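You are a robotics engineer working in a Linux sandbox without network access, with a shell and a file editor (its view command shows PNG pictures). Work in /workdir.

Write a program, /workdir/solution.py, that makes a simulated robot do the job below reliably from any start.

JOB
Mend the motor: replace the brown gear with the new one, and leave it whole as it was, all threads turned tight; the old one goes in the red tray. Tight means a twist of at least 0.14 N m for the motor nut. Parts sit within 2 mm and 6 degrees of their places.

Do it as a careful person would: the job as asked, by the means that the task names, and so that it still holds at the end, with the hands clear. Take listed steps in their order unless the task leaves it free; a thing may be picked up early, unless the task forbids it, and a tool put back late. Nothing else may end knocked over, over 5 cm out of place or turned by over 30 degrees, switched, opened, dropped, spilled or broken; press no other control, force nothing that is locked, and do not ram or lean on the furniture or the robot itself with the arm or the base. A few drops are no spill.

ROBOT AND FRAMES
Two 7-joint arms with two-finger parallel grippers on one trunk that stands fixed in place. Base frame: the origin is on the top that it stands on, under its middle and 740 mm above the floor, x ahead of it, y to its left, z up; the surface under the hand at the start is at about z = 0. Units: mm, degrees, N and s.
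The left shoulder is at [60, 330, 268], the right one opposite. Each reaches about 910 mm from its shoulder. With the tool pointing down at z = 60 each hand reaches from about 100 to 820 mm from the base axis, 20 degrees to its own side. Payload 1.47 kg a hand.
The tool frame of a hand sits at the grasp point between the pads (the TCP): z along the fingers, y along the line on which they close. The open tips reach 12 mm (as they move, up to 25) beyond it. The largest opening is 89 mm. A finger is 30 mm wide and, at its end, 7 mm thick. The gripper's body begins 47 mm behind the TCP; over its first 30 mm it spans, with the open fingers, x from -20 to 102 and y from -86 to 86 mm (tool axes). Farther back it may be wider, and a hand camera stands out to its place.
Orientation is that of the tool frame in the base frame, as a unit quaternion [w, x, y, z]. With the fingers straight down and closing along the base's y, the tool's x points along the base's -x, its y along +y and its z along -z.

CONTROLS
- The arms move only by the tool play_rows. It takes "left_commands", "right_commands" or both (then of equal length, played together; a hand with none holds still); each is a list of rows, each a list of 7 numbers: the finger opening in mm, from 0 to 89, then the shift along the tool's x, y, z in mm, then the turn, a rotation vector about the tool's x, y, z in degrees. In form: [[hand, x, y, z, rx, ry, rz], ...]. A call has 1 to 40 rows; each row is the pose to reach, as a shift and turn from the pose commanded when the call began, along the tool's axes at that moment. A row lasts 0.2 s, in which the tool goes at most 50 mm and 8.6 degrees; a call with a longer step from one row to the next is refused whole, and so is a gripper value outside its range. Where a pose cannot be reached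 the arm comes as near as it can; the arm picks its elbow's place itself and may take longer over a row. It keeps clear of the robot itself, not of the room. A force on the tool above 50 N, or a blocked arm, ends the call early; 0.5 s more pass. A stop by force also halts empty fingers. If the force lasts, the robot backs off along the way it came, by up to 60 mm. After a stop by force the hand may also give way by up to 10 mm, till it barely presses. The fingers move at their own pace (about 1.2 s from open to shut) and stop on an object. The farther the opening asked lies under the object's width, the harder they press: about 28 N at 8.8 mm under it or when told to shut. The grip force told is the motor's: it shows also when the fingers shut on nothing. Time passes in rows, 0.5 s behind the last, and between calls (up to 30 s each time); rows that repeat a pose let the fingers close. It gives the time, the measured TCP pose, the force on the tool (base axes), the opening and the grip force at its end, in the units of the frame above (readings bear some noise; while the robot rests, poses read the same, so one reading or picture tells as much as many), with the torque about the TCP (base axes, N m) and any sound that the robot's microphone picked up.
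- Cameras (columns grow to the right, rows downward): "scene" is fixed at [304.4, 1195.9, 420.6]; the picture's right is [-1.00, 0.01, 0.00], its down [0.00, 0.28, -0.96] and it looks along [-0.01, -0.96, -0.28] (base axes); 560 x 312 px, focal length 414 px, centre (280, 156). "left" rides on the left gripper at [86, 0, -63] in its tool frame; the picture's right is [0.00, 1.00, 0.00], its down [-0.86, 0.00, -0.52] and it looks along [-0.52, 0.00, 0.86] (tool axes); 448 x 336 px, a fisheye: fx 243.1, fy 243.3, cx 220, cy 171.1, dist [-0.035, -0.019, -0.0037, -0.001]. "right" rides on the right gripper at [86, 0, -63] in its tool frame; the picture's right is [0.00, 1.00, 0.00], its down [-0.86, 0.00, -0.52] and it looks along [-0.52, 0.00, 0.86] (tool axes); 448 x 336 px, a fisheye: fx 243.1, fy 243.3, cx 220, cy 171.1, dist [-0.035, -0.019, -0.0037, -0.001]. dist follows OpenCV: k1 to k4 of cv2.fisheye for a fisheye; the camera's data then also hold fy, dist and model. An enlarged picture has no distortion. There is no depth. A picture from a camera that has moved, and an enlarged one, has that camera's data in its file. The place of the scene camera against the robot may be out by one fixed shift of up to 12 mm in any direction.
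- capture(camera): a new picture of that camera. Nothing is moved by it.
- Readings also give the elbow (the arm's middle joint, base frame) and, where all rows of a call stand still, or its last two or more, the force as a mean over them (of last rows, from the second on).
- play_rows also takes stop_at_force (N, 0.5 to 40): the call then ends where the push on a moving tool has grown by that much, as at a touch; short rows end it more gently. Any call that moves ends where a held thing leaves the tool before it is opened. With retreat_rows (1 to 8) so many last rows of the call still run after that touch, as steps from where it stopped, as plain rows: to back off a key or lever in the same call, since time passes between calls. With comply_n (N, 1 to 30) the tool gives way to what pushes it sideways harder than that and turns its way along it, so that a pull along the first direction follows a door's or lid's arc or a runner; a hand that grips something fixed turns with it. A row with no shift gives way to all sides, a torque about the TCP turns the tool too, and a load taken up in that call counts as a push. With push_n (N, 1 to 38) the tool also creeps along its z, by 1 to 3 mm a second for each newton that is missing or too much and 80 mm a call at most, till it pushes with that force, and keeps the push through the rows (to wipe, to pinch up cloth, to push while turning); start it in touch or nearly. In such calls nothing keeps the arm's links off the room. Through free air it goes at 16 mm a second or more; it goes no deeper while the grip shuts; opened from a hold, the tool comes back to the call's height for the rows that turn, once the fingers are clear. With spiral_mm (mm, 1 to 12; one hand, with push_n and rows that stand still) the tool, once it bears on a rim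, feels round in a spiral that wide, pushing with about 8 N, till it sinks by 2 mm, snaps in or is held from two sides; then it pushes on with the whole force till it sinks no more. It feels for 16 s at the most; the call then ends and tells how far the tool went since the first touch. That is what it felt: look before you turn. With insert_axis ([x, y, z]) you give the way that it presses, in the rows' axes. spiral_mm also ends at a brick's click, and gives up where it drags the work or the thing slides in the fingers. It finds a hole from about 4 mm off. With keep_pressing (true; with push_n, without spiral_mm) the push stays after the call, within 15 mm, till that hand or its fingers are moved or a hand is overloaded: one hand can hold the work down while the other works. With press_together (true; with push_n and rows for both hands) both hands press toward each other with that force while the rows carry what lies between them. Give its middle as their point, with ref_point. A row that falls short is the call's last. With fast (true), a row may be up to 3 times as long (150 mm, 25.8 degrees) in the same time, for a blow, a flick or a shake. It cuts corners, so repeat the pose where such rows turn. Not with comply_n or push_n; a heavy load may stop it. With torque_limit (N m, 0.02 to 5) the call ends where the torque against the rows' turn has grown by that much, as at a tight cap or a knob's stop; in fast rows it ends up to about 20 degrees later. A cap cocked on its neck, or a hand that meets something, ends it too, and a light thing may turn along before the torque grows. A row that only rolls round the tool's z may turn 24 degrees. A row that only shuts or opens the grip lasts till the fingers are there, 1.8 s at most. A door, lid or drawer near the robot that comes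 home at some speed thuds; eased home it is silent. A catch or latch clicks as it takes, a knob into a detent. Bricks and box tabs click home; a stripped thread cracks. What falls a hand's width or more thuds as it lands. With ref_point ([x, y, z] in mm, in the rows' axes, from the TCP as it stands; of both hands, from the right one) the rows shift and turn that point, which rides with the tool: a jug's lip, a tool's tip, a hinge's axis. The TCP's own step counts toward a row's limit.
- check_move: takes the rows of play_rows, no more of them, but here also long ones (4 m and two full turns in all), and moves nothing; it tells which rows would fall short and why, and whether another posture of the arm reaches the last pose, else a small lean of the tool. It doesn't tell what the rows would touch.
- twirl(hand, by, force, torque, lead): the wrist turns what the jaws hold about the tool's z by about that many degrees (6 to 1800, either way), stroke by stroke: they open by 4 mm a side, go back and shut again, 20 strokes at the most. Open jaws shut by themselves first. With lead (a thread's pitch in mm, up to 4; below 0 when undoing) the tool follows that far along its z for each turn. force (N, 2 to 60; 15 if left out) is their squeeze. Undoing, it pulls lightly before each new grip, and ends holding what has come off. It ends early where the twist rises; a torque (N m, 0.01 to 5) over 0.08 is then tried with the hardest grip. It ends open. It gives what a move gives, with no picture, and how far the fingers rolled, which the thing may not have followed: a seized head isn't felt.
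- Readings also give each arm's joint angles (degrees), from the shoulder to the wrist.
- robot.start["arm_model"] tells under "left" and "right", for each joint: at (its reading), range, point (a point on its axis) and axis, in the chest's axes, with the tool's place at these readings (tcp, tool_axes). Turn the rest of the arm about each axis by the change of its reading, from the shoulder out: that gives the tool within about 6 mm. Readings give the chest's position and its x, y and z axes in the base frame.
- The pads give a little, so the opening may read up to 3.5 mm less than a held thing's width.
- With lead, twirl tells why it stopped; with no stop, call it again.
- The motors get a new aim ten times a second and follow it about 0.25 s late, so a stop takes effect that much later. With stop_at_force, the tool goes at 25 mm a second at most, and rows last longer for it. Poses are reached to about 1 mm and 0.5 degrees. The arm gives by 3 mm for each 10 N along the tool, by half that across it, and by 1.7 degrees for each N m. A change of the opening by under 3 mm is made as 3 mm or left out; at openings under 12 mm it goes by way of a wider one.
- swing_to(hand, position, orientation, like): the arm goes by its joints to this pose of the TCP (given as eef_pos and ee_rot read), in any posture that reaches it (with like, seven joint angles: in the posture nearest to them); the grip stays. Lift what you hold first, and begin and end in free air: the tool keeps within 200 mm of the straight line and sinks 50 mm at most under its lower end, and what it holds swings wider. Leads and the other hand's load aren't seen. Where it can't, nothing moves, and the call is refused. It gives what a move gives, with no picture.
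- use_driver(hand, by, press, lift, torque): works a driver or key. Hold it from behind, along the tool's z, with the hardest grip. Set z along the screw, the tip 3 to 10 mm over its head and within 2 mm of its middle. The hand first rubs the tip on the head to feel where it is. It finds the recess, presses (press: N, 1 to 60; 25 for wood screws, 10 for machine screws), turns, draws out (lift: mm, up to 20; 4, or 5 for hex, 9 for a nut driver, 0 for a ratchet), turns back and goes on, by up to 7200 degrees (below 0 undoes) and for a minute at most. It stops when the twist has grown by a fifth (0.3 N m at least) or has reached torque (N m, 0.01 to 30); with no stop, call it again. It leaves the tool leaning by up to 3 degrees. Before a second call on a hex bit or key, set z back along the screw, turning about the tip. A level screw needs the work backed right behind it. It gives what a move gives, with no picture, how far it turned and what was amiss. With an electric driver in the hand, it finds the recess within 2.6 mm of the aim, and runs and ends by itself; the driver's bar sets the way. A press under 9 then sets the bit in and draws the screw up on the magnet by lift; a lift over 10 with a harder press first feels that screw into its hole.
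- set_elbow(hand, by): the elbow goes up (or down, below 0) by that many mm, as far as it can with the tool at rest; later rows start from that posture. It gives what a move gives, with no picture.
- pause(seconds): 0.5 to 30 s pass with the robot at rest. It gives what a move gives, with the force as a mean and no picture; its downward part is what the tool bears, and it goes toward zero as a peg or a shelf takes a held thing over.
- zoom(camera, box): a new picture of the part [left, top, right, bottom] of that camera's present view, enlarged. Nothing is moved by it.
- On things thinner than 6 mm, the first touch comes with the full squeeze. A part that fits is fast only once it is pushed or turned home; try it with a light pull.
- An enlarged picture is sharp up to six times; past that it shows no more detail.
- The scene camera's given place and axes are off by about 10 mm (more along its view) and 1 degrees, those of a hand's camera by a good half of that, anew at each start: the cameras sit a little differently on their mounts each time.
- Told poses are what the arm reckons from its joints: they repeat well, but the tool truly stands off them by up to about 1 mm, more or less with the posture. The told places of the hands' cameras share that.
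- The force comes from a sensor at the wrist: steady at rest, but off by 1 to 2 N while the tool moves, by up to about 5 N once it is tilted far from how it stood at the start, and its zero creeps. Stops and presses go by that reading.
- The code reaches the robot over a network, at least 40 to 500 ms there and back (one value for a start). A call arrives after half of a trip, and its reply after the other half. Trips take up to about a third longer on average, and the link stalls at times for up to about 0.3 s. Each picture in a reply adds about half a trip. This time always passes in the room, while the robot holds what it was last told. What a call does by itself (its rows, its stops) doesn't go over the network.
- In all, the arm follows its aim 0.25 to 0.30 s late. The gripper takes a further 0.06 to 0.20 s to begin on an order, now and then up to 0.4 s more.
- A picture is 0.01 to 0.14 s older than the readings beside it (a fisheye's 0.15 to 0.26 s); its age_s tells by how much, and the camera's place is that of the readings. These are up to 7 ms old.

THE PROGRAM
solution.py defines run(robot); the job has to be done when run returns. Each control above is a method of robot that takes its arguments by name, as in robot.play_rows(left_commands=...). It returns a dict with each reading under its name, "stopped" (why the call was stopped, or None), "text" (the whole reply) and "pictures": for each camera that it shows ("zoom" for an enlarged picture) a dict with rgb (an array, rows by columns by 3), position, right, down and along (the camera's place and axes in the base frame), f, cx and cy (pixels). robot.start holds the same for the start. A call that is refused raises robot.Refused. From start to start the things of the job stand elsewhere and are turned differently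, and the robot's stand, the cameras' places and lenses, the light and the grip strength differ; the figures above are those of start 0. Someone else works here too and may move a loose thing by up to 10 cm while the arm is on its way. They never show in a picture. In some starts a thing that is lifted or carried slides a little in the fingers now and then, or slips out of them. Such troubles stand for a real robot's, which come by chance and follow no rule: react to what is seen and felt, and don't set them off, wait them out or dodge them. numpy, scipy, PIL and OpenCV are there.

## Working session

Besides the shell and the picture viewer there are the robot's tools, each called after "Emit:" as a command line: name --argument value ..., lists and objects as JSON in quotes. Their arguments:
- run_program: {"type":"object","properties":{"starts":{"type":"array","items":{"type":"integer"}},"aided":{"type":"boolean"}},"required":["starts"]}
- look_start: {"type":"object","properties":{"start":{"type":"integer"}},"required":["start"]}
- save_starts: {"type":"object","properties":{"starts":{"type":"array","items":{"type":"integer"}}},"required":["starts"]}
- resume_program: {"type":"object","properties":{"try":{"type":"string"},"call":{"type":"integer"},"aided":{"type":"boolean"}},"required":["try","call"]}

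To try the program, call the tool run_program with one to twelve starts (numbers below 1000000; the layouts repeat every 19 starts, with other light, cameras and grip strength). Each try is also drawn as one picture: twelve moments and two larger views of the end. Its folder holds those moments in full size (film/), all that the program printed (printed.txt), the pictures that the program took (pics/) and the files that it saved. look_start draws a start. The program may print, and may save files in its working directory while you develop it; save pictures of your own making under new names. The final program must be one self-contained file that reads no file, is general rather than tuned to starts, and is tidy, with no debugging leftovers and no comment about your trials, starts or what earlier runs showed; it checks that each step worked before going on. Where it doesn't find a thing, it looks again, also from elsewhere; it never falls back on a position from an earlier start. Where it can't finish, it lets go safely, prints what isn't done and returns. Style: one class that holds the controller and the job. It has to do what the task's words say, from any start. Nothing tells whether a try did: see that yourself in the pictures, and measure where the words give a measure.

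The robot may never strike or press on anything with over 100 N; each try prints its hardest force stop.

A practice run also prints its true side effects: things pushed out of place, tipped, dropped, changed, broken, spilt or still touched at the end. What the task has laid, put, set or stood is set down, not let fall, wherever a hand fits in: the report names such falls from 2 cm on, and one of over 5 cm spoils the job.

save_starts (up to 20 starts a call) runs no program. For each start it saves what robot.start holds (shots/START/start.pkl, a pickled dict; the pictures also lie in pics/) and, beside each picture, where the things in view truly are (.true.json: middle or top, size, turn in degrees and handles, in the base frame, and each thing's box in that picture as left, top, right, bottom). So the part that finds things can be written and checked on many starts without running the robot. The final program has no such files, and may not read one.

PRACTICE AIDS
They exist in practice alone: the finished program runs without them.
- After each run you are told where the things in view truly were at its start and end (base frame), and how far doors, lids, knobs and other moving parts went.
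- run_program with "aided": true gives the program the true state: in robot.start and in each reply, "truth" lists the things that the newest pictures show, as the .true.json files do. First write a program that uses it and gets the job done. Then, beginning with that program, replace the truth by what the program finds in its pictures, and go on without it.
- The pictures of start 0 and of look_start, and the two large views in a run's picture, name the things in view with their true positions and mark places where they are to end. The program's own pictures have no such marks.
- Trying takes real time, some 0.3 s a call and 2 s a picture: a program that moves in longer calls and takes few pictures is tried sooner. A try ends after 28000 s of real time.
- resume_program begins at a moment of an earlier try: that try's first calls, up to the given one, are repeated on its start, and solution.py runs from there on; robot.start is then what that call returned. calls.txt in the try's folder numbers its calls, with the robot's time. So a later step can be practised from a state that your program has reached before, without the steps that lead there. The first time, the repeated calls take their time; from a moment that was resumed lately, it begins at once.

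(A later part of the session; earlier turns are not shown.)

```bash
cd /workdir; wc dev/main.py; cat dev/main.py | sed -n 1,420p
```

```text
 1114  7109 61232 dev/main.py
"""Mend the hub motor: strip it down to its gears, change the brown one and build it up again.

The left arm does the work, fingers down. Units are mm, degrees and N, in the robot's base frame.
A part's pose is [x, y, z, yaw, lean about x, lean about y] of the middle of its underside.
"""
import contextlib
from itertools import chain, product

import cv2
import numpy as np
from scipy.interpolate import NearestNDInterpolator
from scipy.optimize import least_squares
from scipy.spatial.transform import Rotation


def heading(degrees):
    return np.array([np.cos(np.radians(degrees)), np.sin(np.radians(degrees))])


def bearing_of(vector):
    return np.degrees(np.arctan2(vector[1], vector[0]))


def nearest(angle, period, wanted):
    """The angle, give or take whole periods, that lies closest to the wanted one."""
    return wanted + (angle - wanted + period / 2) % period - period / 2


def leaning(pose):
    return Rotation.from_rotvec([*pose[4:], 0], degrees=True)


def circle(radius, z, wall=0.0, at=(0.0, 0.0), count=48, arc=(0, 360), hole=False):
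    """Outline points: rows of x, y, z, the outward normal's x, y and the depth of the wall below."""
    out = heading(arc[0] + (np.arange(count) + 0.5) / count * (arc[1] - arc[0])).T
    return np.c_[at + radius * out, np.full(count, z), -out if hole else out, np.full(count, wall)]


def band(inner, outer, z, wall=0.0, at=(0.0, 0.0), count=48):
    return np.r_[circle(outer, z, wall, at, count), circle(inner, z, wall, at, count, hole=True)]


def flat(normal, distance, span, z, wall, count=8):
    return np.array([[*(distance * heading(normal) + s * heading(normal + 90)), z, *heading(normal), wall]
                     for s in np.linspace(*span, count)])


def hand_shape(opening):
    """Points on the fingers, the gripper's body and the wrist, in the tool's axes from between the fingertips."""
    fingers = [(x, side * (opening / 2 + out), -back) for x in (-16, -8, 0, 8, 16) for side in (-1, 1)
               for out, back in ((0, 0), (8, 0), (14, 30))]
    body = [(x, y, -72) for x in (-22, 20, 62, 104) for y in (-88, -44, 0, 44, 88)]
    wrist = [(*(55 * heading(a)), -back) for a in range(0, 360, 45) for back in (120, 170, 230, 290)]
    return np.array(fingers + body + wrist)


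BOARD_Z = 12.0
PAD = 8.0
AXLE_TOP = 137.0
PIN_CIRCLE = 27.0
PITCH = 1.25
TIGHT = 0.26    # N m, with a good margin over the 0.14 that the nut needs
SHOULDER = np.array([60.0, 330.0])
HANDOVER = np.array([300.0, 130.0, 430.0])  # where both hands can meet, high above everything
THIRDS, SIXTHS = range(0, 360, 120), range(0, 360, 60)

# Looks: the colour (tone) inside the outline, the turn after which it repeats (period) and the share
# of it that has to be seen. In the hand's shade the nut's top looks darker than its walls.
# Sizes: radius, height, the width between the fingers, the height of the fingertips over the
# underside (bite), that of the underside in the motor (seat) and where teeth or pins meet (mesh).
# The round parts have facets; turned by that angle (facet) off a corner, the fingers lie flat on two.
GEAR = dict(tone='blue', period=0, share=0.6, outline=band(6.22, 9.24, 12),
            radius=19, height=12, width=38, bite=2, seat=75, on='gear set', mesh=86.5)
PARTS = {
    'nut': dict(
        tone='dark', period=60, share=0.45,
        outline=np.vstack([flat(a, 9.5, (-4.4, 4.4), 15, 15) for a in SIXTHS] + [circle(6.25, 15, count=24)]),
        radius=11, height=15, width=19, bite=1.8, seat=127, on='shell'),
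    'shaded nut': dict(
        tone='dark', period=60, height=15,
        outline=np.vstack([flat(a, 9.5, (-4.4, 4.4), 15, wall) for a in SIXTHS for wall in (0, 15)])),
    'washer': dict(
        tone='red', period=0, share=0.52, outline=band(6.27, 12.45, 5, 5),
        radius=12.5, height=5, width=23.2, facet=22.5, bite=0.7, seat=122, on='shell'),
    'shell': dict(
        tone='dark', period=60, share=0.5,
        outline=np.vstack([circle(2.05, 78, 0, 17.5 * heading(a), 12) for a in SIXTHS]),
        radius=60, height=78, width=42.5, facet=15, bite=62, seat=44, on='bearing'),
    'bearing': dict(
        tone='red', period=0, share=0.6, outline=band(8.6, 11.75, 8),
        radius=14, height=8, width=27, facet=15, bite=0.7, seat=101, on='gear set'),
    'retainer': dict(
        tone='blue', period=120, share=0.33,
        outline=np.vstack([rows for a in THIRDS for rows in (
            circle(7.96, 3, 3, PIN_CIRCLE * heading(a), 20, (a - 135, a + 135)),
            circle(4.3, 3, 3, PIN_CIRCLE * heading(a), 16, hole=True),
            circle(10.95, 14, 14, count=8, arc=(a + 32, a + 88)),
            flat(a + 90, 4.9, (-19, -12), 3, 3, 6), flat(a - 90, 4.9, (12, 19), 3, 3, 6))]),
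        radius=35, height=14, width=20.3, facet=22.5, bite=7.4, seat=87, on='gear set', mesh=93.5),
    'new gear': GEAR,
    'brown gear': GEAR,
    'gear set': dict(
        tone='blue', period=120, share=0.3, radius=46, height=12, seat=75,
        outline=np.vstack([circle(9.24, 12, 0, PIN_CIRCLE * heading(a), 32) for a in THIRDS])),
}

# Poses from which the hand's camera overlooks the bench: x, y, z, yaw, pitch.
LOOKOUTS = [(420, 310, 400, -45, 20), (330, 250, 400, -135, 15), (450, 450, 380, -135, 15), (300, 430, 400, -45, 20)]
# The middles of the patches of the bench that are searched one by one.
PATCHES = [(250, 230), (470, 450), (470, 210), (230, 470), (470, 680), (690, 400)]


class MotorRepair:
    def __init__(self, robot):
        self.robot = robot
        self.now = robot.start
        self.aim, self.yaw, self.pitch, self.grip = self.tcp, 0.0, 0.0, 89.0
        self.turn = self.facing(0)  # the commanded rotation; aim is the commanded place
        self.drifted = False        # whether a stop has left these two only roughly known
        camera = robot.start['pictures']['left']
        self.lens = dict(camera, position=(camera['position'] - self.tcp) @ self.axes,
                         **{key: camera[key] @ self.axes for key in ('right', 'down', 'along')})
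        self.mount = np.zeros(6)    # how the camera sits off its told place: shift and turn
        self.home = None            # the tool's yaw with the camera facing from the motor to the tray
        self.motor = None           # the axle's x, y
        self.tray = None            # the tray's x, y, yaw
        self.middle = None          # halfway between these two
        self.relief = NearestNDInterpolator([[0, 0]], [0])  # how high the things of the bench stand at an x, y
        self.overviews = []         # how the bench looked at first, and before the present step
        self.good_gears = []        # the places of the two gears that stay
        self.blocked = []           # yaws at which the fingers met something since the last good grip
        self.misses = []            # places at which the part of the present step was misjudged
        self.built_yaw = {}         # how parts were turned in the motor
        self.spots = {}             # where parts are to be parked
        self.lying = {}             # the poses of the parts that are out of their seats
        self.fallen = set()         # those that slipped and have not been set down since
        self.held = None            # the part in the fingers,
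        self.offset = None          # its place along the tool's axes
        self.twist = 0.0            # its yaw against the tool's
        self.empty = 0.0            # and the opening below which it is gone

    # ------------------------------------------------------------------ moving

    @property
    def tcp(self):
        return np.array(self.now['left_eef_pos'], float)

    @property
    def axes(self):
        return Rotation.from_quat(np.roll(self.now['left_ee_rot'], -1)).as_matrix()

    @property
    def force(self):
        return np.array(self.now['left_wrist_force'], float)

    @property
    def ahead(self):
        """The level direction from the fingers to the camera's side."""
        return heading(self.yaw + 180)

    @property
    def hang(self):
        """From the TCP to the underside of the held part."""
        return self.facing(self.yaw).apply(self.offset)

    @staticmethod
    def facing(yaw, pitch=0.0):
        return Rotation.from_euler('ZY', [yaw, 180 + pitch], degrees=True)

    @staticmethod
    def reach_of_tips(opening):
        return np.interp(opening, [0, 19, 30, 38, 45, 55, 70, 89], [24.7, 25.3, 25, 24.5, 23.8, 22.3, 18.9, 12.5])

    @staticmethod
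    def handy(yaw, period, xy, bias=0.0):
        """Of the yaws that grip alike, the one nearest to the middle of the wrist's free range there."""
        return nearest(yaw, period, bearing_of(xy[:2] - SHOULDER) - 150 + bias)

    def move(self, *legs, **guards):
        """Play legs, each a dict of the xy, z, yaw, pitch and grip to reach, with the step and turn of a row.

        An empty leg is a row of standing still. Tells whether the arm got there without a stop.
        """
        poses, at, yaw, pitch, grip = [], self.aim, self.yaw, self.pitch, self.grip
        for leg in legs:
            to = np.r_[leg.get('xy', at)[:2], leg.get('z', at[2])]
            roll, nod, grip = leg.get('yaw', yaw) - yaw, leg.get('pitch', pitch) - pitch, leg.get('grip', grip)
            way = np.linalg.norm(to - at)
            turn = leg.get('turn', 23.5 if way < abs(roll) / 25 and nod == pitch == 0 else 8.4)
            count = int(np.ceil(max(way / leg.get('step', 40), np.hypot(roll, nod) / turn, 0.5) - 1e-6))
            poses += [(grip, at + s * (to - at), yaw + s * roll, pitch + s * nod) for s in np.arange(1, count + 1) / count]
            _, at, yaw, pitch = poses[-1]
        for first in range(0, len(poses), 40):
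            batch, start, yaw, pitch = poses[first:first + 40], self.aim, self.yaw, self.pitch
            back = self.turn.inv()
            rows = [np.r_[g, back.apply(p - self.aim), (back * self.facing(y, n)).as_rotvec(degrees=True)].tolist()
                    for g, p, y, n in batch]
            self.now = self.robot.play_rows(left_commands=rows, **guards)
            self.grip, self.aim, self.yaw, self.pitch = batch[-1]
            self.turn = self.facing(self.yaw, self.pitch)
            stopped = bool(self.now['stopped']) or np.linalg.norm(self.aim - self.tcp) > 12
            plumb = (yaw, pitch) == (self.yaw, self.pitch) and np.linalg.norm((self.aim - self.tcp)[:2]) < 2.5
            if stopped and 'stop_at_force' in guards and plumb:
                self.aim = np.r_[self.aim[:2], self.tcp[2]]
            elif stopped or 'push_n' in guards:
                self.take_stock((yaw + self.yaw) / 2)
            self.check_grip(start)
            if stopped:
                return False
        return True

    def take_stock(self, rough_yaw):
        """After a stop, the pose that the arm is in counts as the commanded one."""
        self.aim, self.turn, self.drifted = self.tcp, Rotation.from_matrix(self.axes), True
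        self.yaw = nearest(bearing_of(self.axes[:, 1]) - 90, 360, rough_yaw)
        pitch = np.degrees(np.arcsin(self.axes[2, 0]))
        self.pitch = pitch if abs(pitch) > 3 else 0.0

    def check_grip(self, start):
        """Notice when the held part has left the fingers on the way from start."""
        if not self.held or self.grip > 0:
            return
        part = PARTS[self.held]
        if self.now['stopped'] and not any(word in self.now['stopped'] for word in ('force', 'torque')):
            self.now = self.robot.pause(seconds=0.5)
        if self.now['left_gripper_width'] < self.empty:
            name, self.held, xy = self.held, None, (start + self.tcp)[:2] / 2
            self.lying[name] = np.r_[xy, part['seat'] if self.near_motor(xy, 35) else BOARD_Z, self.yaw + self.twist, 0, 0]
            self.fallen.add(name)
            self.move(dict(grip=part['width'] + 9))
            raise RuntimeError(f'the {name} slipped out of the fingers')

    def swing(self, x, y, z, yaw, pitch=0.0, like=None):
        """Go by the joints, into the posture with the elbow up unless another is given."""
        azimuth, start = bearing_of([x, y] - SHOULDER), self.aim
        like = like or [-azimuth - 15, -45, 15, 140, 10, 85, 175 + yaw - azimuth]
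        self.now = self.robot.swing_to(
            hand='left', position=[float(x), float(y), float(z)], like=[float(a) for a in like],
            orientation=np.roll(self.facing(yaw, pitch).as_quat(), 1).tolist())
        self.aim, self.yaw, self.pitch = np.array([x, y, z], float), yaw, pitch
        self.turn, self.drifted = self.facing(yaw, pitch), bool(self.now['stopped'])
        if self.drifted:
            self.take_stock(yaw)
        self.check_grip(start)
        if self.drifted:
            raise RuntimeError('the arm did not reach its pose')

    def walled(self, xy, reach):
        """Whether tall things may stand within that reach of a place."""
        return self.relief(xy[:2] + circle(reach, 0)[:, :2]).max() > 60

    def travel(self, xy, z, yaw=None, **more):
        """Go to a pose, above everything and round the arm's post, and come to rest. Near tall things, feel the way down."""
        yaw = self.yaw if yaw is None else yaw
        turning, tight = abs(yaw - self.yaw) > 35, self.walled(xy, 60)
        short, halfway = np.linalg.norm(xy[:2] - self.aim[:2]) < 45, (xy[:2] + self.aim[:2]) / 2 - SHOULDER
        level = AXLE_TOP + 12 + (-self.hang[2] if self.held else 25)
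        if tight or turning and (self.walled(xy, 90) or self.walled(self.aim, 90)):
            level = 250
        if short and not self.drifted and not turning:
            level = min(level, self.aim[2])
        level = max(level, z)
        legs = [dict(z=level, step=30), {}] if self.aim[2] < level - 1 else []
        if self.drifted:
            self.move(*legs, {})
            with contextlib.suppress(self.robot.Refused):
                self.swing(*self.aim, self.yaw, self.pitch, like=list(self.now['left_joint angles']))
            legs = []
        if turning and self.pitch == 0:
            legs.append(dict(yaw=yaw))
        if not short and np.linalg.norm(halfway) < 165:
            legs.append(dict(xy=SHOULDER + 210 * heading(bearing_of(halfway)), z=level))
        legs.append(dict(xy=xy, z=level, yaw=yaw, pitch=0.0, **more))
        if level > z and not tight:
            legs += [{}, dict(z=z, step=30)]
        if not (self.move(*legs, {}, {}) and (self.aim[2] < z + 1 or self.move(dict(z=z, step=5), {}, stop_at_force=4))):
            self.blocked.append(yaw)
            raise RuntimeError('the arm was stopped on its way')
        self.drifted = np.linalg.norm(self.aim - self.tcp) > 1.8

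    def move_right(self, grip, shift=(0, 0, 0), roll=0):
        """Shift the right hand along the base's axes and roll it about its own z."""
        way = Rotation.from_quat(np.roll(self.now['right_ee_rot'], -1)).inv().apply(shift)
        count = int(max(np.linalg.norm(way) / 35, roll / 20)) + 1
        self.now = self.robot.play_rows(right_commands=[[grip, *(s * way).tolist(), 0, 0, s * roll]
                                                        for s in np.linspace(0, 1, count + 1)[1:].tolist()])

    def clear_right_hand(self):
        self.move_right(20, np.array([300.0, -220.0, 430.0]) - self.now['right_eef_pos'])

    def height_at(self, points, name):
        """How high the bench and the things on it, but for this part, stand under the points."""
        towers = [(self.motor, 60, 104), (self.motor, 22, AXLE_TOP)]
        for other, pose in self.lying.items():
            top = pose[2] + PARTS[other]['height']
            if other != name:
                towers += [(pose, 22, top), (pose, 60, top - 18)] if other == 'shell' else [(pose, PARTS[other]['radius'], top)]
        xy = points[..., :2]
        return np.max([self.relief(xy).reshape(xy.shape[:-1])]
                      + [top * (np.linalg.norm(xy - at[:2], axis=-1) < radius + 2) for at, radius, top in towers], axis=0)

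    def roomiest(self, name, grips, step, opening, shifts=(0,), pitch=0.0):
        """The place for the fingertips and the yaw that leave the hand most room; grips are places with their usual yaws.

        Earlier grips are preferred; so are small shifts along the pads and few steps off the usual yaw.
        A pitched hand should not lean toward the shoulder, where the arm folds up.
        """
        options = []
        for (rank, (place, usual)), turn, shift in product(enumerate(grips), range(0, 360, step), shifts):
            yaw = self.handy(usual + turn, 360, place, -25)
            if abs(yaw - self.handy(0, 1, place, -25)) < 166:
                tips = place + np.r_[shift * heading(yaw + 180), 0]
                points = tips + self.facing(yaw, pitch).apply(hand_shape(opening))
                inward = 0.3 - np.cos(np.radians(yaw - bearing_of(place[:2] - SHOULDER)))
                cost = (np.maximum(self.height_at(points, name) - points[:, 2], 0).sum() + 3 * rank + abs(shift)
                        + abs(yaw - usual) / 20 + 3 * pitch * max(inward, 0)
                        + 60 * sum(abs(nearest(yaw - met, 180, 0)) < 20 for met in self.blocked))
                options.append((cost, tips, yaw))
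        return min(options, key=lambda option: option[0])[1:]

    def open_places(self, name):
        """Level places on the board among the parked parts, the widest first."""
        grid = self.plane(self.middle, BOARD_Z, 120, 3)
        level = np.pad(self.height_at(grid, name) == BOARD_Z, 1).astype(np.uint8)
        room = cv2.distanceTransform(level, cv2.DIST_L2, 5)[1:-1, 1:-1]
        best = (room == cv2.dilate(room, np.ones((7, 7)))) & (room > 0.75 * room.max())
        return grid[best][np.argsort(-room[best])]

    # ------------------------------------------------------------------ seeing

    def in_camera(self, picture, points, mount):
        axes = np.c_[picture['right'], picture['down'], picture['along']]
        return ((points - picture['position']) @ axes - mount[:3]) @ Rotation.from_rotvec(mount[3:], degrees=True).as_matrix()

    def project(self, picture, points):
        q = self.in_camera(picture, points, self.mount)
        if picture.get('model') == 'fisheye':
            off = np.hypot(q[..., 0], q[..., 1]) + 1e-9
            angle = np.arctan2(off, q[..., 2])
            scale = np.where(angle < 1.3, angle * np.polyval(np.r_[picture['dist'][::-1], 1], angle ** 2), 9) / off
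        else:
            scale = 1 / np.maximum(q[..., 2], 1e-3)
        return q[..., :2] * scale[..., None] * [picture['f'], picture.get('fy', picture['f'])] + [picture['cx'], picture['cy']]

    def sample(self, picture, image, points):
        """The image's values at a 2-d array of points in space; NaN outside of the picture."""
        pixels = np.clip(self.project(picture, points) - 0.5, -9, 9999).astype(np.float32)
        return cv2.remap(image, pixels[..., 0], pixels[..., 1], cv2.INTER_LINEAR, borderValue=(np.nan,) * 3)

    @staticmethod
    def plane(middle, z, half, step, yaw=0.0):
        """A square grid of points on a level plane; its columns run toward yaw."""
        ticks = np.arange(-half, half + step / 2, step)
        xy = middle[:2] + ticks[None, :, None] * heading(yaw) + ticks[:, None, None] * heading(yaw + 90)
        return np.dstack([xy, np.full(xy.shape[:2], z)])

    @staticmethod
    def tone(picture, name):
        """How red, blue, brown or dark each pixel is, whatever the light."""
        colour = cv2.GaussianBlur(picture['rgb'].astype(np.float32), (0, 0), 0.8)
        (r, g, b), total = cv2.split(colour), colour.sum(axis=2) + 30
        if name == 'dark':
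            return -0.3 * np.log(colour.max(axis=2) + 8)
        return {'red': r - np.maximum(g, b), 'blue': b - (r + 2 * g) / 3, 'brown': r - b}[name] / total

    def wide(self):
        return self.robot.capture(camera='left')['pictures']['left']

    def close_up(self, point, radius):
        """An enlarged picture that holds a ball of that radius round the point."""
        camera = dict(self.lens, position=self.tcp + self.axes @ self.lens['position'],
                      **{key: self.axes @ self.lens[key] for key in ('right', 'down', 'along')})
        size = np.array(self.lens['rgb'].shape[1::-1], float)
        half = np.clip(1.1 * camera['f'] * radius / np.linalg.norm(point - camera['position']), size[0] / 12, size[1] / 2.2)
        middle = np.clip(self.project(camera, point), half + 0.01, size - half - 0.01)
        return self.robot.zoom(camera='left', box=np.r_[middle - half, middle + half].tolist())['pictures']['zoom']

    @staticmethod
    def silhouette(part, pose, eye):
        """The part's outline as seen from the eye: walls that face it end at their lower edge."""
        outline = part['outline']
        turn = (leaning(pose) * Rotation.from_euler('z', pose[3], degrees=True)).as_matrix()
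        points, normals = outline[:, :3] @ turn.T + pose[:3], outline[:, 3:5] @ turn[:, :2].T
        facing = np.sum(normals * (eye - points), axis=1) > 0
        return points - np.outer(facing * outline[:, 5], turn[:, 2]), normals

    def matches(self, picture, name, guess, reach):
        """Try the outline at all yaws and all level shifts within reach: the best few as (score, pose), best first."""
        part, step = PARTS[name], 0.6
        eye = picture['position'] + np.c_[picture['right'], picture['down'], picture['along']] @ self.mount[:3]
        z = guess[2] + part['outline'][:, 2].mean()
        poses = [np.r_[guess[:3], guess[3] + turn, guess[4:]] for turn in np.arange(-part['period'] / 2, part['period'] / 2 + 0.1, 3)]
        outlines = [self.silhouette(part, pose, eye) for pose in poses]
        cells = [np.round(((eye + (p - eye) * (z - eye[2]) / (p[:, 2:] - eye[2]))[:, :2] - guess[:2]) / step).astype(int) for p, _ in outlines]
        rim, shift = np.abs(cells).max(), int(reach / step)
        above = self.sample(picture, self.tone(picture, part['tone']), self.plane(guess, z, (rim + shift) * step, step))
        fall = np.nan_to_num(np.dstack(np.gradient(-cv2.GaussianBlur(above, (0, 0), 1))[::-1]))
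        fall /= np.maximum(np.linalg.norm(fall, axis=2, keepdims=True), 0.04)
        scores = []
        for cell, (_, normals) in zip(cells, outlines):
            stencil = np.zeros((2 * rim + 1, 2 * rim + 1, 2), np.float32)
            np.add.at(stencil, (cell[:, 1] + rim, cell[:, 0] + rim), normals[:, :2] / len(cell))
            scores.append(cv2.matchTemplate(fall, stencil, cv2.TM_CCORR))
        score, turn = np.max(scores, axis=0), np.argmax(scores, axis=0)
        peaks = np.argwhere(score == cv2.dilate(score, np.ones((25, 25))))
        return [(score[i, j], poses[turn[i, j]] + step * np.array([j - shift, i - shift, 0, 0, 0, 0]))
                for i, j in peaks[np.argsort(-score[tuple(peaks.T)])[:4]]]

    def edges(self, picture, image, part, pose, span, grain):
        """The edge pixel near each outline point, and the direction across it in grains a pixel (zero if none)."""
        points, normals = self.silhouette(part, pose, picture['position'])
        normals = grain * normals
        steps = np.arange(-span - 0.3, span + 0.31, 0.05)
        profile = self.sample(picture, image, points[:, None] + steps[:, None] * normals[:, None])
        windows = np.lib.stride_tricks.sliding_window_view(np.nan_to_num(-np.diff(profile)), 12, axis=1)
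        first = windows.sum(axis=2).argmax(axis=1)
        slopes = windows[np.arange(len(points)), first]
        weights = np.maximum(slopes, 0) ** 2 + 1e-12
        points = points + normals * (steps[first] + 0.05 * weights @ (np.arange(12) + 0.5) / weights.sum(axis=1))[:, None]
        pixels = self.project(picture, points)
```

```bash
cd /workdir; cat dev/main.py | sed -n 420,780p
```

```text
        pixels = self.project(picture, points)
        across = (self.project(picture, points + np.cross([0, 0, 0.1], normals)) - pixels)[:, ::-1] * [1, -1]
        per_grain = 10 * np.sum(across * (self.project(picture, points + 0.1 * normals) - pixels), axis=1)
        return pixels, across * ((slopes.sum(axis=1) > 0.07) / (per_grain + 1e-12))[:, None]

    def fit(self, picture, name, guess, reach, loose):
        """The pose at which the outline lies best on the picture's edges, and the share of it that does.

        A loose fit finds height and lean too. Lengths across edges count in grains: a mm, or more from afar.
        Colours bleed a little, so all their edges may lie in or out by one common amount.
        """
        part = PARTS[name]
        image = self.tone(picture, part['tone'])
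        _, pose = self.matches(picture, name, guess, reach)[0]
        free = np.diag([1, 1, loose, part['period'] > 0, loose, loose]).astype(float)
        grain = max(1.0, np.linalg.norm(pose[:3] + [0, 0, part['height']] - picture['position']) / 190)

        def misfit(change):
            points, _ = self.silhouette(part, pose + free @ change[:6], picture['position'])
            bleed = change[6] * across.any(axis=1) * (part['tone'] != 'dark')
            off = np.sum((self.project(picture, points) - pixels) * across, axis=1)
            return np.r_[off + bleed, 0.01 * change[:6], [0.3 * change[6]] * 4]

        for span in (1.4 / grain, 0.8, 0.4):
            pixels, across = self.edges(picture, image, part, pose, span, grain)
            result = least_squares(misfit, np.zeros(7), loss='cauchy', f_scale=span / 4)
            pose = pose + free @ result.x[:6]
        share = np.mean((np.abs(result.fun[:len(pixels)]) < 0.2) & across.any(axis=1))
        self.note(f'fit {name} loose={int(loose)} share={share:.2f}', pose, pose - guess)
        return pose, share

    def locate(self, name, guess, reach, loose=False):
        """A part's pose from a close-up, or None. Even a loose part is taken as level at the guessed height if that fits."""
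        part = PARTS[name]
        size = np.linalg.norm(part['outline'][:, :2], axis=1).max()
        picture = self.close_up(guess[:3] + [0, 0, part['outline'][:, 2].mean()], size + reach + 2)
        (pose, share), look = max(((self.fit(picture, look, np.r_[guess[:4], 0, 0], reach, False), look)
                                   for look in PARTS if look in (name, 'shaded ' + name)), key=lambda fit: fit[0][1])
        if loose:
            free, better = self.fit(picture, look, guess, reach, True)
            if better > share + (-0.05 if abs(free[2] - guess[2]) > 2.5 else 0.15):
                pose, share = free, better
        if share < part['share'] or part is GEAR and (self.brownness(picture, pose) > 0.11) != (name == 'brown gear'):
            return None
        return pose

    def brownness(self, picture, gear):
        value = np.nanmedian(self.sample(picture, self.tone(picture, 'brown'), circle(13.5, gear[2] + 12, at=gear[:2])[None, :, :3]))
        self.note('brownness', value)
        return value

    def upturned(self, retainer):
        """Whether the retainer's hub points down: then its rim is not all blue where it would be seen."""
        picture = self.close_up(retainer[:3], 40)
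        rim = retainer[:3] + leaning(retainer).apply(band(8, 9.8, 14)[:, :3])
        blue = self.sample(picture, self.tone(picture, 'blue'), rim[None])
        self.note('upturned', np.sort(blue.ravel())[::8])
        return np.mean(blue < 0.5 * np.percentile(blue, 75)) > 0.05

    def spot_tray(self, picture):
        """The x, y and yaw of the red square, or None."""
        grid = self.plane(picture['position'], BOARD_Z + 18, 500, 2.0)
        red = (np.nan_to_num(self.sample(picture, self.tone(picture, 'red'), grid)) > 0.2).astype(np.uint8)
        for contour in cv2.findContours(red, cv2.RETR_EXTERNAL, cv2.CHAIN_APPROX_NONE)[0]:
            middle, sides, yaw = cv2.minAreaRect(contour)
            if 44 < min(sides) and max(sides) < 62 and cv2.contourArea(contour) > 0.85 * sides[0] * sides[1]:
                return np.r_[grid[0, 0, :2] + 2 * np.array(middle), yaw]
        return None

    def bare_bench(self, picture):
        """A grid that runs from the motor toward the tray, where on it the board is bare, and where all is plain."""
        grid = self.plane(self.middle, BOARD_Z, 300, 2.0, self.home + 180)
        colour = np.log(np.nan_to_num(self.sample(picture, cv2.GaussianBlur(picture['rgb'].astype(np.float32), (0, 0), 0.8), grid)) + 10)
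        light = colour.mean(axis=2)
        tint = colour - light[..., None]
        middle = len(grid) // 2
        grey = np.median(tint[middle - 10:middle + 30, middle - 35:middle + 35], axis=(0, 1))
        usual = cv2.medianBlur((light * 45).astype(np.uint8), 31) / 45
        even = (light - usual < 0.17) & (light - usual > -0.45) & (light > 3.4)
        bare = even & (np.abs(tint - grey).max(axis=2) < 0.1)
        bare[:middle - 68] = bare[middle + 69:] = False
        labels = cv2.connectedComponents(cv2.morphologyEx(bare.astype(np.uint8), cv2.MORPH_OPEN, np.ones((5, 5))), connectivity=4)[1]
        board = np.bincount(labels[middle - 10:middle + 30, middle - 35:middle + 35].ravel(), minlength=2)[1:].argmax() + 1
        plain = even & (cv2.morphologyEx(cv2.blur(tint, (3, 3)), cv2.MORPH_GRADIENT, np.ones((5, 5))).max(axis=2) < 0.15)
        return grid[..., :2], labels == board, plain

    def far_side(self, xy):
        """How far places lie beside the line from the motor to the tray, away from the robot."""
        across = heading(self.home + 90)
        return (xy - self.motor) @ across * np.sign((self.motor - SHOULDER) @ across)

    def plan_spots(self, xy, bare, plain):
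        """Parking places close to the motor, with room for the fingers; or None.

        The bulky shell goes beside the board if it can. The rest keep off the way from the motor to the tray.
        """
        along, aside = (xy - self.motor) @ heading(self.home + 180), self.far_side(xy)
        free = (np.hypot(along, aside) > 90) & (along > 0)
        cramped = np.where(bare, 120 - along, 290 - np.linalg.norm(xy - SHOULDER, axis=2))
        cost = along + 1.5 * np.abs(aside - 72) + 5 * np.maximum(cramped, 0)
        beside = plain & (aside < aside[bare].min() - 20)
        spots = {}
        for name, ground, z in [('shell', beside, 0), *((name, bare, BOARD_Z) for name in ('shell', 'retainer', 'bearing', 'washer', 'nut'))]:
            radius = PARTS[name]['radius']
            room = 2 * cv2.distanceTransform(np.pad(ground & free, 1).astype(np.uint8), cv2.DIST_L2, 5)[1:-1, 1:-1]
            fits = room > radius + 2
            if name not in spots and fits.any():
                spots[name] = np.r_[xy[fits][(cost + 20 * np.maximum(min(radius + 22, 52) - room, 0))[fits].argmin()], z]
                free &= np.linalg.norm(xy - spots[name][:2], axis=2) > radius
        return spots if len(spots) == 5 else None

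    def map_bench(self, xy, bare):
        """Heights: the board, what stands on it, the motor's foot, the tray and, to be safe, a steep slope beyond the far edge."""
        board = cv2.fillConvexPoly(np.zeros(bare.shape, np.uint8), cv2.convexHull(cv2.findNonZero(bare.astype(np.uint8))), 1)
        heights = BOARD_Z * cv2.dilate(board, np.ones((7, 7))) + PAD * (cv2.erode(board, np.ones((5, 5))) & ~bare)
        squares = [24 * (np.abs((xy - at) @ np.c_[heading(yaw), heading(yaw + 90)]).max(axis=2) < half)
                   for at, yaw, half in ((self.motor, self.home, 68), (self.tray[:2], self.tray[2], 52))]
        slope = 6 * (self.far_side(xy) - self.far_side(xy[bare]).max() - 22)
        self.relief = NearestNDInterpolator(xy.reshape(-1, 2), np.max([heights, *squares, slope], axis=0).ravel())

    def overlook(self, lookout):
        """Go to a lookout, or to the usual one if it is out of reach."""
        if self.aim[2] < 220:
            self.move(dict(z=240))
        try:
            self.swing(*lookout)
        except self.robot.Refused:
            self.swing(*LOOKOUTS[0])
        self.move({} if self.held else dict(grip=89))

    def overview(self):
        """A grid of places on the bench and their colours, always seen from the same pose."""
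        self.overlook((*(self.middle - 50 * heading(self.home + 180)), 330, self.home, 25))
        picture, grid = self.close_up(np.r_[self.middle, 20], 240), self.plane(self.middle, 20, 280, 1.0)
        colour = self.sample(picture, cv2.GaussianBlur(picture['rgb'].astype(np.float32), (0, 0), 0.7), grid)
        return grid[..., :2], np.log(np.nan_to_num(colour) + 15)

    def newcomers(self):
        """The x, y and long direction of what has turned up on the bench during this step, the clearest first."""
        xy, now = self.overview()
        blur, changes = np.ones((3, 3)), []
        for _, before in self.overviews:
            before = before + np.median(now - before, axis=(0, 1))
            changes.append(np.maximum(now - cv2.dilate(before, blur), cv2.erode(before, blur) - now).max(axis=2))
        eye = self.tcp + self.axes @ self.lens['position']
        in_sight = [self.height_at(xy + (eye[:2] - xy) * (z - 20) / eye[2], None) < z for z in range(35, 140, 20)]
        change = np.min(changes, axis=0) * np.all(in_sight, axis=0)
        count, labels = cv2.connectedComponents(cv2.morphologyEx((change > 0.1).astype(np.uint8), cv2.MORPH_CLOSE, np.ones((5, 5))))
        found = []
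        for label in range(1, count):
            places, weights = xy[labels == label], np.clip(change[labels == label], 0.01, 0.5) ** 2
            if weights.sum() > 12:
                long = np.linalg.eigh(np.cov(places.T, aweights=weights))[1][:, 1]
                found.append((weights.sum(), np.average(places, axis=0, weights=weights), bearing_of(long)))
        self.note('newcomers', *[np.r_[w, at, a] for w, at, a in found])
        return [item[1:] for item in sorted(found, key=lambda item: -item[0])[:3]]

    def find_motor(self):
        for pose in self.search('shell', [PARTS['shell']['seat']]):
            self.motor, self.home = pose[:2], self.handy(0, 1, pose, 40)
            if self.calibrate():
                return
        raise RuntimeError('the motor was not found')

    def survey(self):
        """Find the tray and room to park the parts."""
        for lookout in LOOKOUTS:
            self.overlook(lookout)
            picture = self.wide()
            self.tray = self.spot_tray(picture)
            if self.tray is not None:
                self.home = self.handy(bearing_of(self.tray[:2] - self.motor), 180, self.motor)
                self.middle = (self.motor + self.tray[:2]) / 2
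                xy, bare, plain = self.bare_bench(picture)
                self.spots = self.plan_spots(xy, bare, plain)
                self.note('survey', self.motor, self.tray, self.home, self.spots and np.ravel(list(self.spots.values())))
                if self.spots:
                    self.map_bench(xy, bare)
                    return
        raise RuntimeError('the tray or room to park the parts was not found')

    def find_new_gear(self):
        sightings = (self.search('new gear', [BOARD_Z + PAD], near) for near in (self.middle, None))
        pose = self.first(chain(*sightings), 'the new gear was not found')
        self.spots['new gear'] = np.r_[pose[:2], BOARD_Z + PAD]
        self.lying['new gear'] = np.r_[self.spots['new gear'], 0, 0, 0]

    def calibrate(self):
        """Learn how the camera sits on the hand from views of the hub at several heights and yaws."""
        shell, sightings = PARTS['shell'], []
        for back, z, turn in ((0, 300, 0), (55, 195, 0), (0, 178, 0), (0, 178, -140)):
            self.travel(self.motor - back * heading(self.home + 180), z, self.home + turn)
            guess = np.r_[self.motor, shell['seat'], self.home, 0, 0]
            picture = self.close_up(guess[:3] + [0, 0, shell['height']], 36)
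            pose, share = self.fit(picture, 'shell', guess, 18, loose=True)
            if share < shell['share'] or abs(pose[2] - shell['seat']) > 20:
                return False
            top = pose[:3] + leaning(pose).apply([0, 0, shell['height']])
            sightings.append((picture, self.in_camera(picture, top, self.mount)))
            self.motor = top[:2] if len(sightings) == 1 else self.motor

        def misfit(x):
            top = np.r_[x[6:], shell['seat'] + shell['height']]
            return np.concatenate([self.in_camera(p, top, x[:6]) - seen for p, seen in sightings] + [x[:6] * np.repeat([0.06, 0.5], 3)])

        result = least_squares(misfit, np.r_[self.mount, self.motor])
        self.note('calibration', result.x, result.fun[:-6])
        if np.abs(result.fun[:-6]).max() > 1.0:
            return False
        self.mount, self.motor = result.x[:6], result.x[6:]
        return True

    def search(self, name, heights, near=None, reach=135):
        """Yields rough poses of a part with its underside at about one of these heights: near a place, or anywhere."""
        part, yaw = PARTS[name], self.built_yaw.get(name, 0)
        if near is None:
            views = product(LOOKOUTS, np.array(PATCHES, float))
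        else:
            views = [((*(near[:2] - 40 * heading(self.home + 180)), 340, self.home, 10), near[:2])]
        for lookout, patch in views:
            if np.linalg.norm(self.aim - lookout[:3]) > 1:
                self.overlook(lookout)
            picture = self.close_up(np.r_[patch, np.mean(heights) + part['height']], max(reach + 5, 80))
            found = [(score, pose) for z in heights for score, pose in self.matches(picture, name, np.r_[patch, z, yaw, 0, 0], reach)
                     if score > 0.2 and self.could_be(name, pose, picture['position'])]
            found.sort(key=lambda match: -match[0])
            self.note('search', name, patch, *[np.r_[score, pose[:3]] for score, pose in found[:4]])
            radius = min(part['radius'], 40) + 10
            fits = [self.fit(self.close_up(guess[:3] + [0, 0, part['height']], radius), name, guess, 6, loose=True)
                    for score, guess in found[:3] if score > 0.6 * found[0][0]]
            for pose, share in sorted(fits, key=lambda fit: -fit[1]):
                if (share > part['share'] and min(abs(pose[2] - np.array(heights))) < 25
                        and self.could_be(name, pose, picture['position'])):
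                    yield pose

    def could_be(self, name, pose, eye):
        """A sighting counts if it is in safe reach. A loose part has to rest on something, and not be another one."""
        if self.relief(pose[:2]) > 25:
            return False
        if name not in self.lying:
            return True
        alike = [at[:3] for other, at in self.lying.items() if other != name and PARTS[other]['tone'] == PARTS[name]['tone']]
        sight = (pose[:3] - eye) / np.linalg.norm(pose[:3] - eye)
        return (-20 < pose[2] < self.height_at(pose[:2] + circle(12, 0)[:, :2], name).max() + 20
                and all(np.linalg.norm(np.cross(at - eye, sight)) > 10 for at in alike + self.good_gears * (PARTS[name] is GEAR)))

    def find_in_motor(self, name, yaw):
        """Look at a part in its seat, which tells where the axle stands."""
        seat, turn = PARTS[name]['seat'], self.built_yaw.get(name, self.home)

        def view(xy, higher, reach):
            back, z = (72, 238) if self.held == 'shell' else (PIN_CIRCLE, 182)
            self.travel(xy[:2] - back * heading(yaw + 180), z + higher, yaw)
            return self.locate(name, np.r_[xy[:2], seat, turn, 0, 0], reach)

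        def views():
            yield view(self.motor, 0, 5)
            yield view(self.motor, 40, 14)
            for pose in chain(self.search(name, [seat], self.motor), self.search(name, [seat])):
                yield view(pose, 0, 6)

        pose = self.first(views(), f'the {name} was not found in the motor')
        self.motor = pose[:2]
        self.built_yaw.setdefault(name, pose[3])
        return pose

    def find_loose(self, name):
        """The pose of a part that is out of its seat: where it was last, else wherever it is now."""
        part, heights = PARTS[name], [BOARD_Z, 35, 60, 85, 105, 125]

        def view(guess):
            ground = self.height_at(guess[:2], name)
            guess[2] = ground if abs(guess[2] - ground) < 3 else guess[2]
            _, yaw = self.plan_grip(name, guess)
            z = max(guess[2] + part['height'] + 75, AXLE_TOP + 40 if self.near_motor(guess, 150) else 125)
            self.travel(guess, z, yaw, grip=part['width'] + 10)
            pose = self.locate(name, guess, 9, loose=True)
            if pose is None or not self.could_be(name, pose, self.tcp):
                return None
            if name == 'retainer' and pose[2] > ground + 4 and self.upturned(pose):
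                self.turn_over(pose)
            doubted = sum(np.linalg.norm(pose[:2] - at[:2]) < 10 for at in self.misses) > 1
            if part['radius'] < 30 and (doubted or np.hypot(*pose[4:]) > 15):
                self.tip_over(name, pose[:2], bearing_of(pose[4:]))
                return None
            return None if doubted else pose

        def views():
            yield view(self.lying[name])
            yield from map(view, self.search(name, heights, self.lying[name]))
            for xy, long in self.newcomers():
                yield view(np.r_[xy, BOARD_Z, self.lying[name][3], 0, 0])
                yield from map(view, self.search(name, heights, xy, 35))
                if name != 'shell':
                    self.tip_over(name, xy, long)
            yield from map(view, self.search(name, heights))
            self.misses = []

        self.lying[name] = self.first(views(), f'the {name} was not found')
        return self.lying[name]

    def find_tray(self):
        """The tray's middle, looked up anew."""
        def views():
            self.travel(self.tray[:2] - 70 * self.ahead, 220)
            yield self.spot_tray(self.wide())
            for lookout in LOOKOUTS:
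                self.overlook(lookout)
                yield self.spot_tray(self.wide())

        self.tray = self.first(views(), 'the tray was not found')
        self.note('tray', self.tray)
        return self.tray[:2]

    @staticmethod
    def first(sightings, complaint):
        for sighting in sightings:
            if sighting is not None:
                return sighting
        raise RuntimeError(complaint)

    def near_motor(self, xy, distance):
        return np.linalg.norm(xy[:2] - self.motor) < distance

    def check_hand(self):
        """Measure how the held part sits in the fingers; it has to sit level and near their middle."""
        part = PARTS[self.held]
        pose = self.locate(self.held, np.r_[self.tcp + self.hang, self.yaw + self.twist, 0, 0], 9, loose=True)
        if pose is not None:
            seen = self.facing(self.yaw).inv().apply(pose[:3] - self.tcp)
            self.note('offset', seen, self.offset, pose[3] - self.yaw - self.twist)
            if np.linalg.norm(seen - self.offset) < 1.6:
                seen[0] = (seen[0] + self.offset[0]) / 2
            if abs(seen[1]) < 3 and abs(seen[2] - self.offset[2]) < 10:
                self.offset, self.twist = seen, pose[3] - self.yaw
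                bite = seen[2] - self.reach_of_tips(part['width'])
                if np.hypot(*pose[4:]) < 3.5 and abs(seen[0]) < 6 and bite < (part['bite'] + part['height']) / 2:
                    return
        self.misses.append(self.spots[self.held])
        raise RuntimeError(f'the {self.held} has shifted in the fingers')

    # ------------------------------------------------------------------ handling

    def grasp(self, name, pose, xy, yaw, width=None, bite=None):
        """Grip a part with the hand at that place and yaw; by its usual width and bite unless others are given."""
        part = PARTS[name]
        width, bite = width or part['width'], bite or part['bite']
        z = pose[2] + bite + self.reach_of_tips(width)
        self.travel(xy, self.aim[2], yaw, grip=width + 12)
        self.move(dict(z=z, step=5), stop_at_force=5)
        if self.aim[2] < z + max(2.5, part['height'] - part['bite'] - 4):
            self.move(dict(grip=0))
        if self.grip > 0 or abs(self.now['left_gripper_width'] - width) > 2.5:
            self.blocked.append(yaw)
            self.misses.append(pose)
            self.open_and_rise(width)
            raise RuntimeError(f'the {name} could not be gripped')
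        self.held, self.twist, self.empty, self.blocked = name, pose[3] - yaw, width - 5, []
        upright = pose[:3] + leaning(pose).apply([0, 0, bite]) - [0, 0, bite]
        self.offset = self.facing(yaw).inv().apply(upright - self.tcp) * [1, 0, 1]
```

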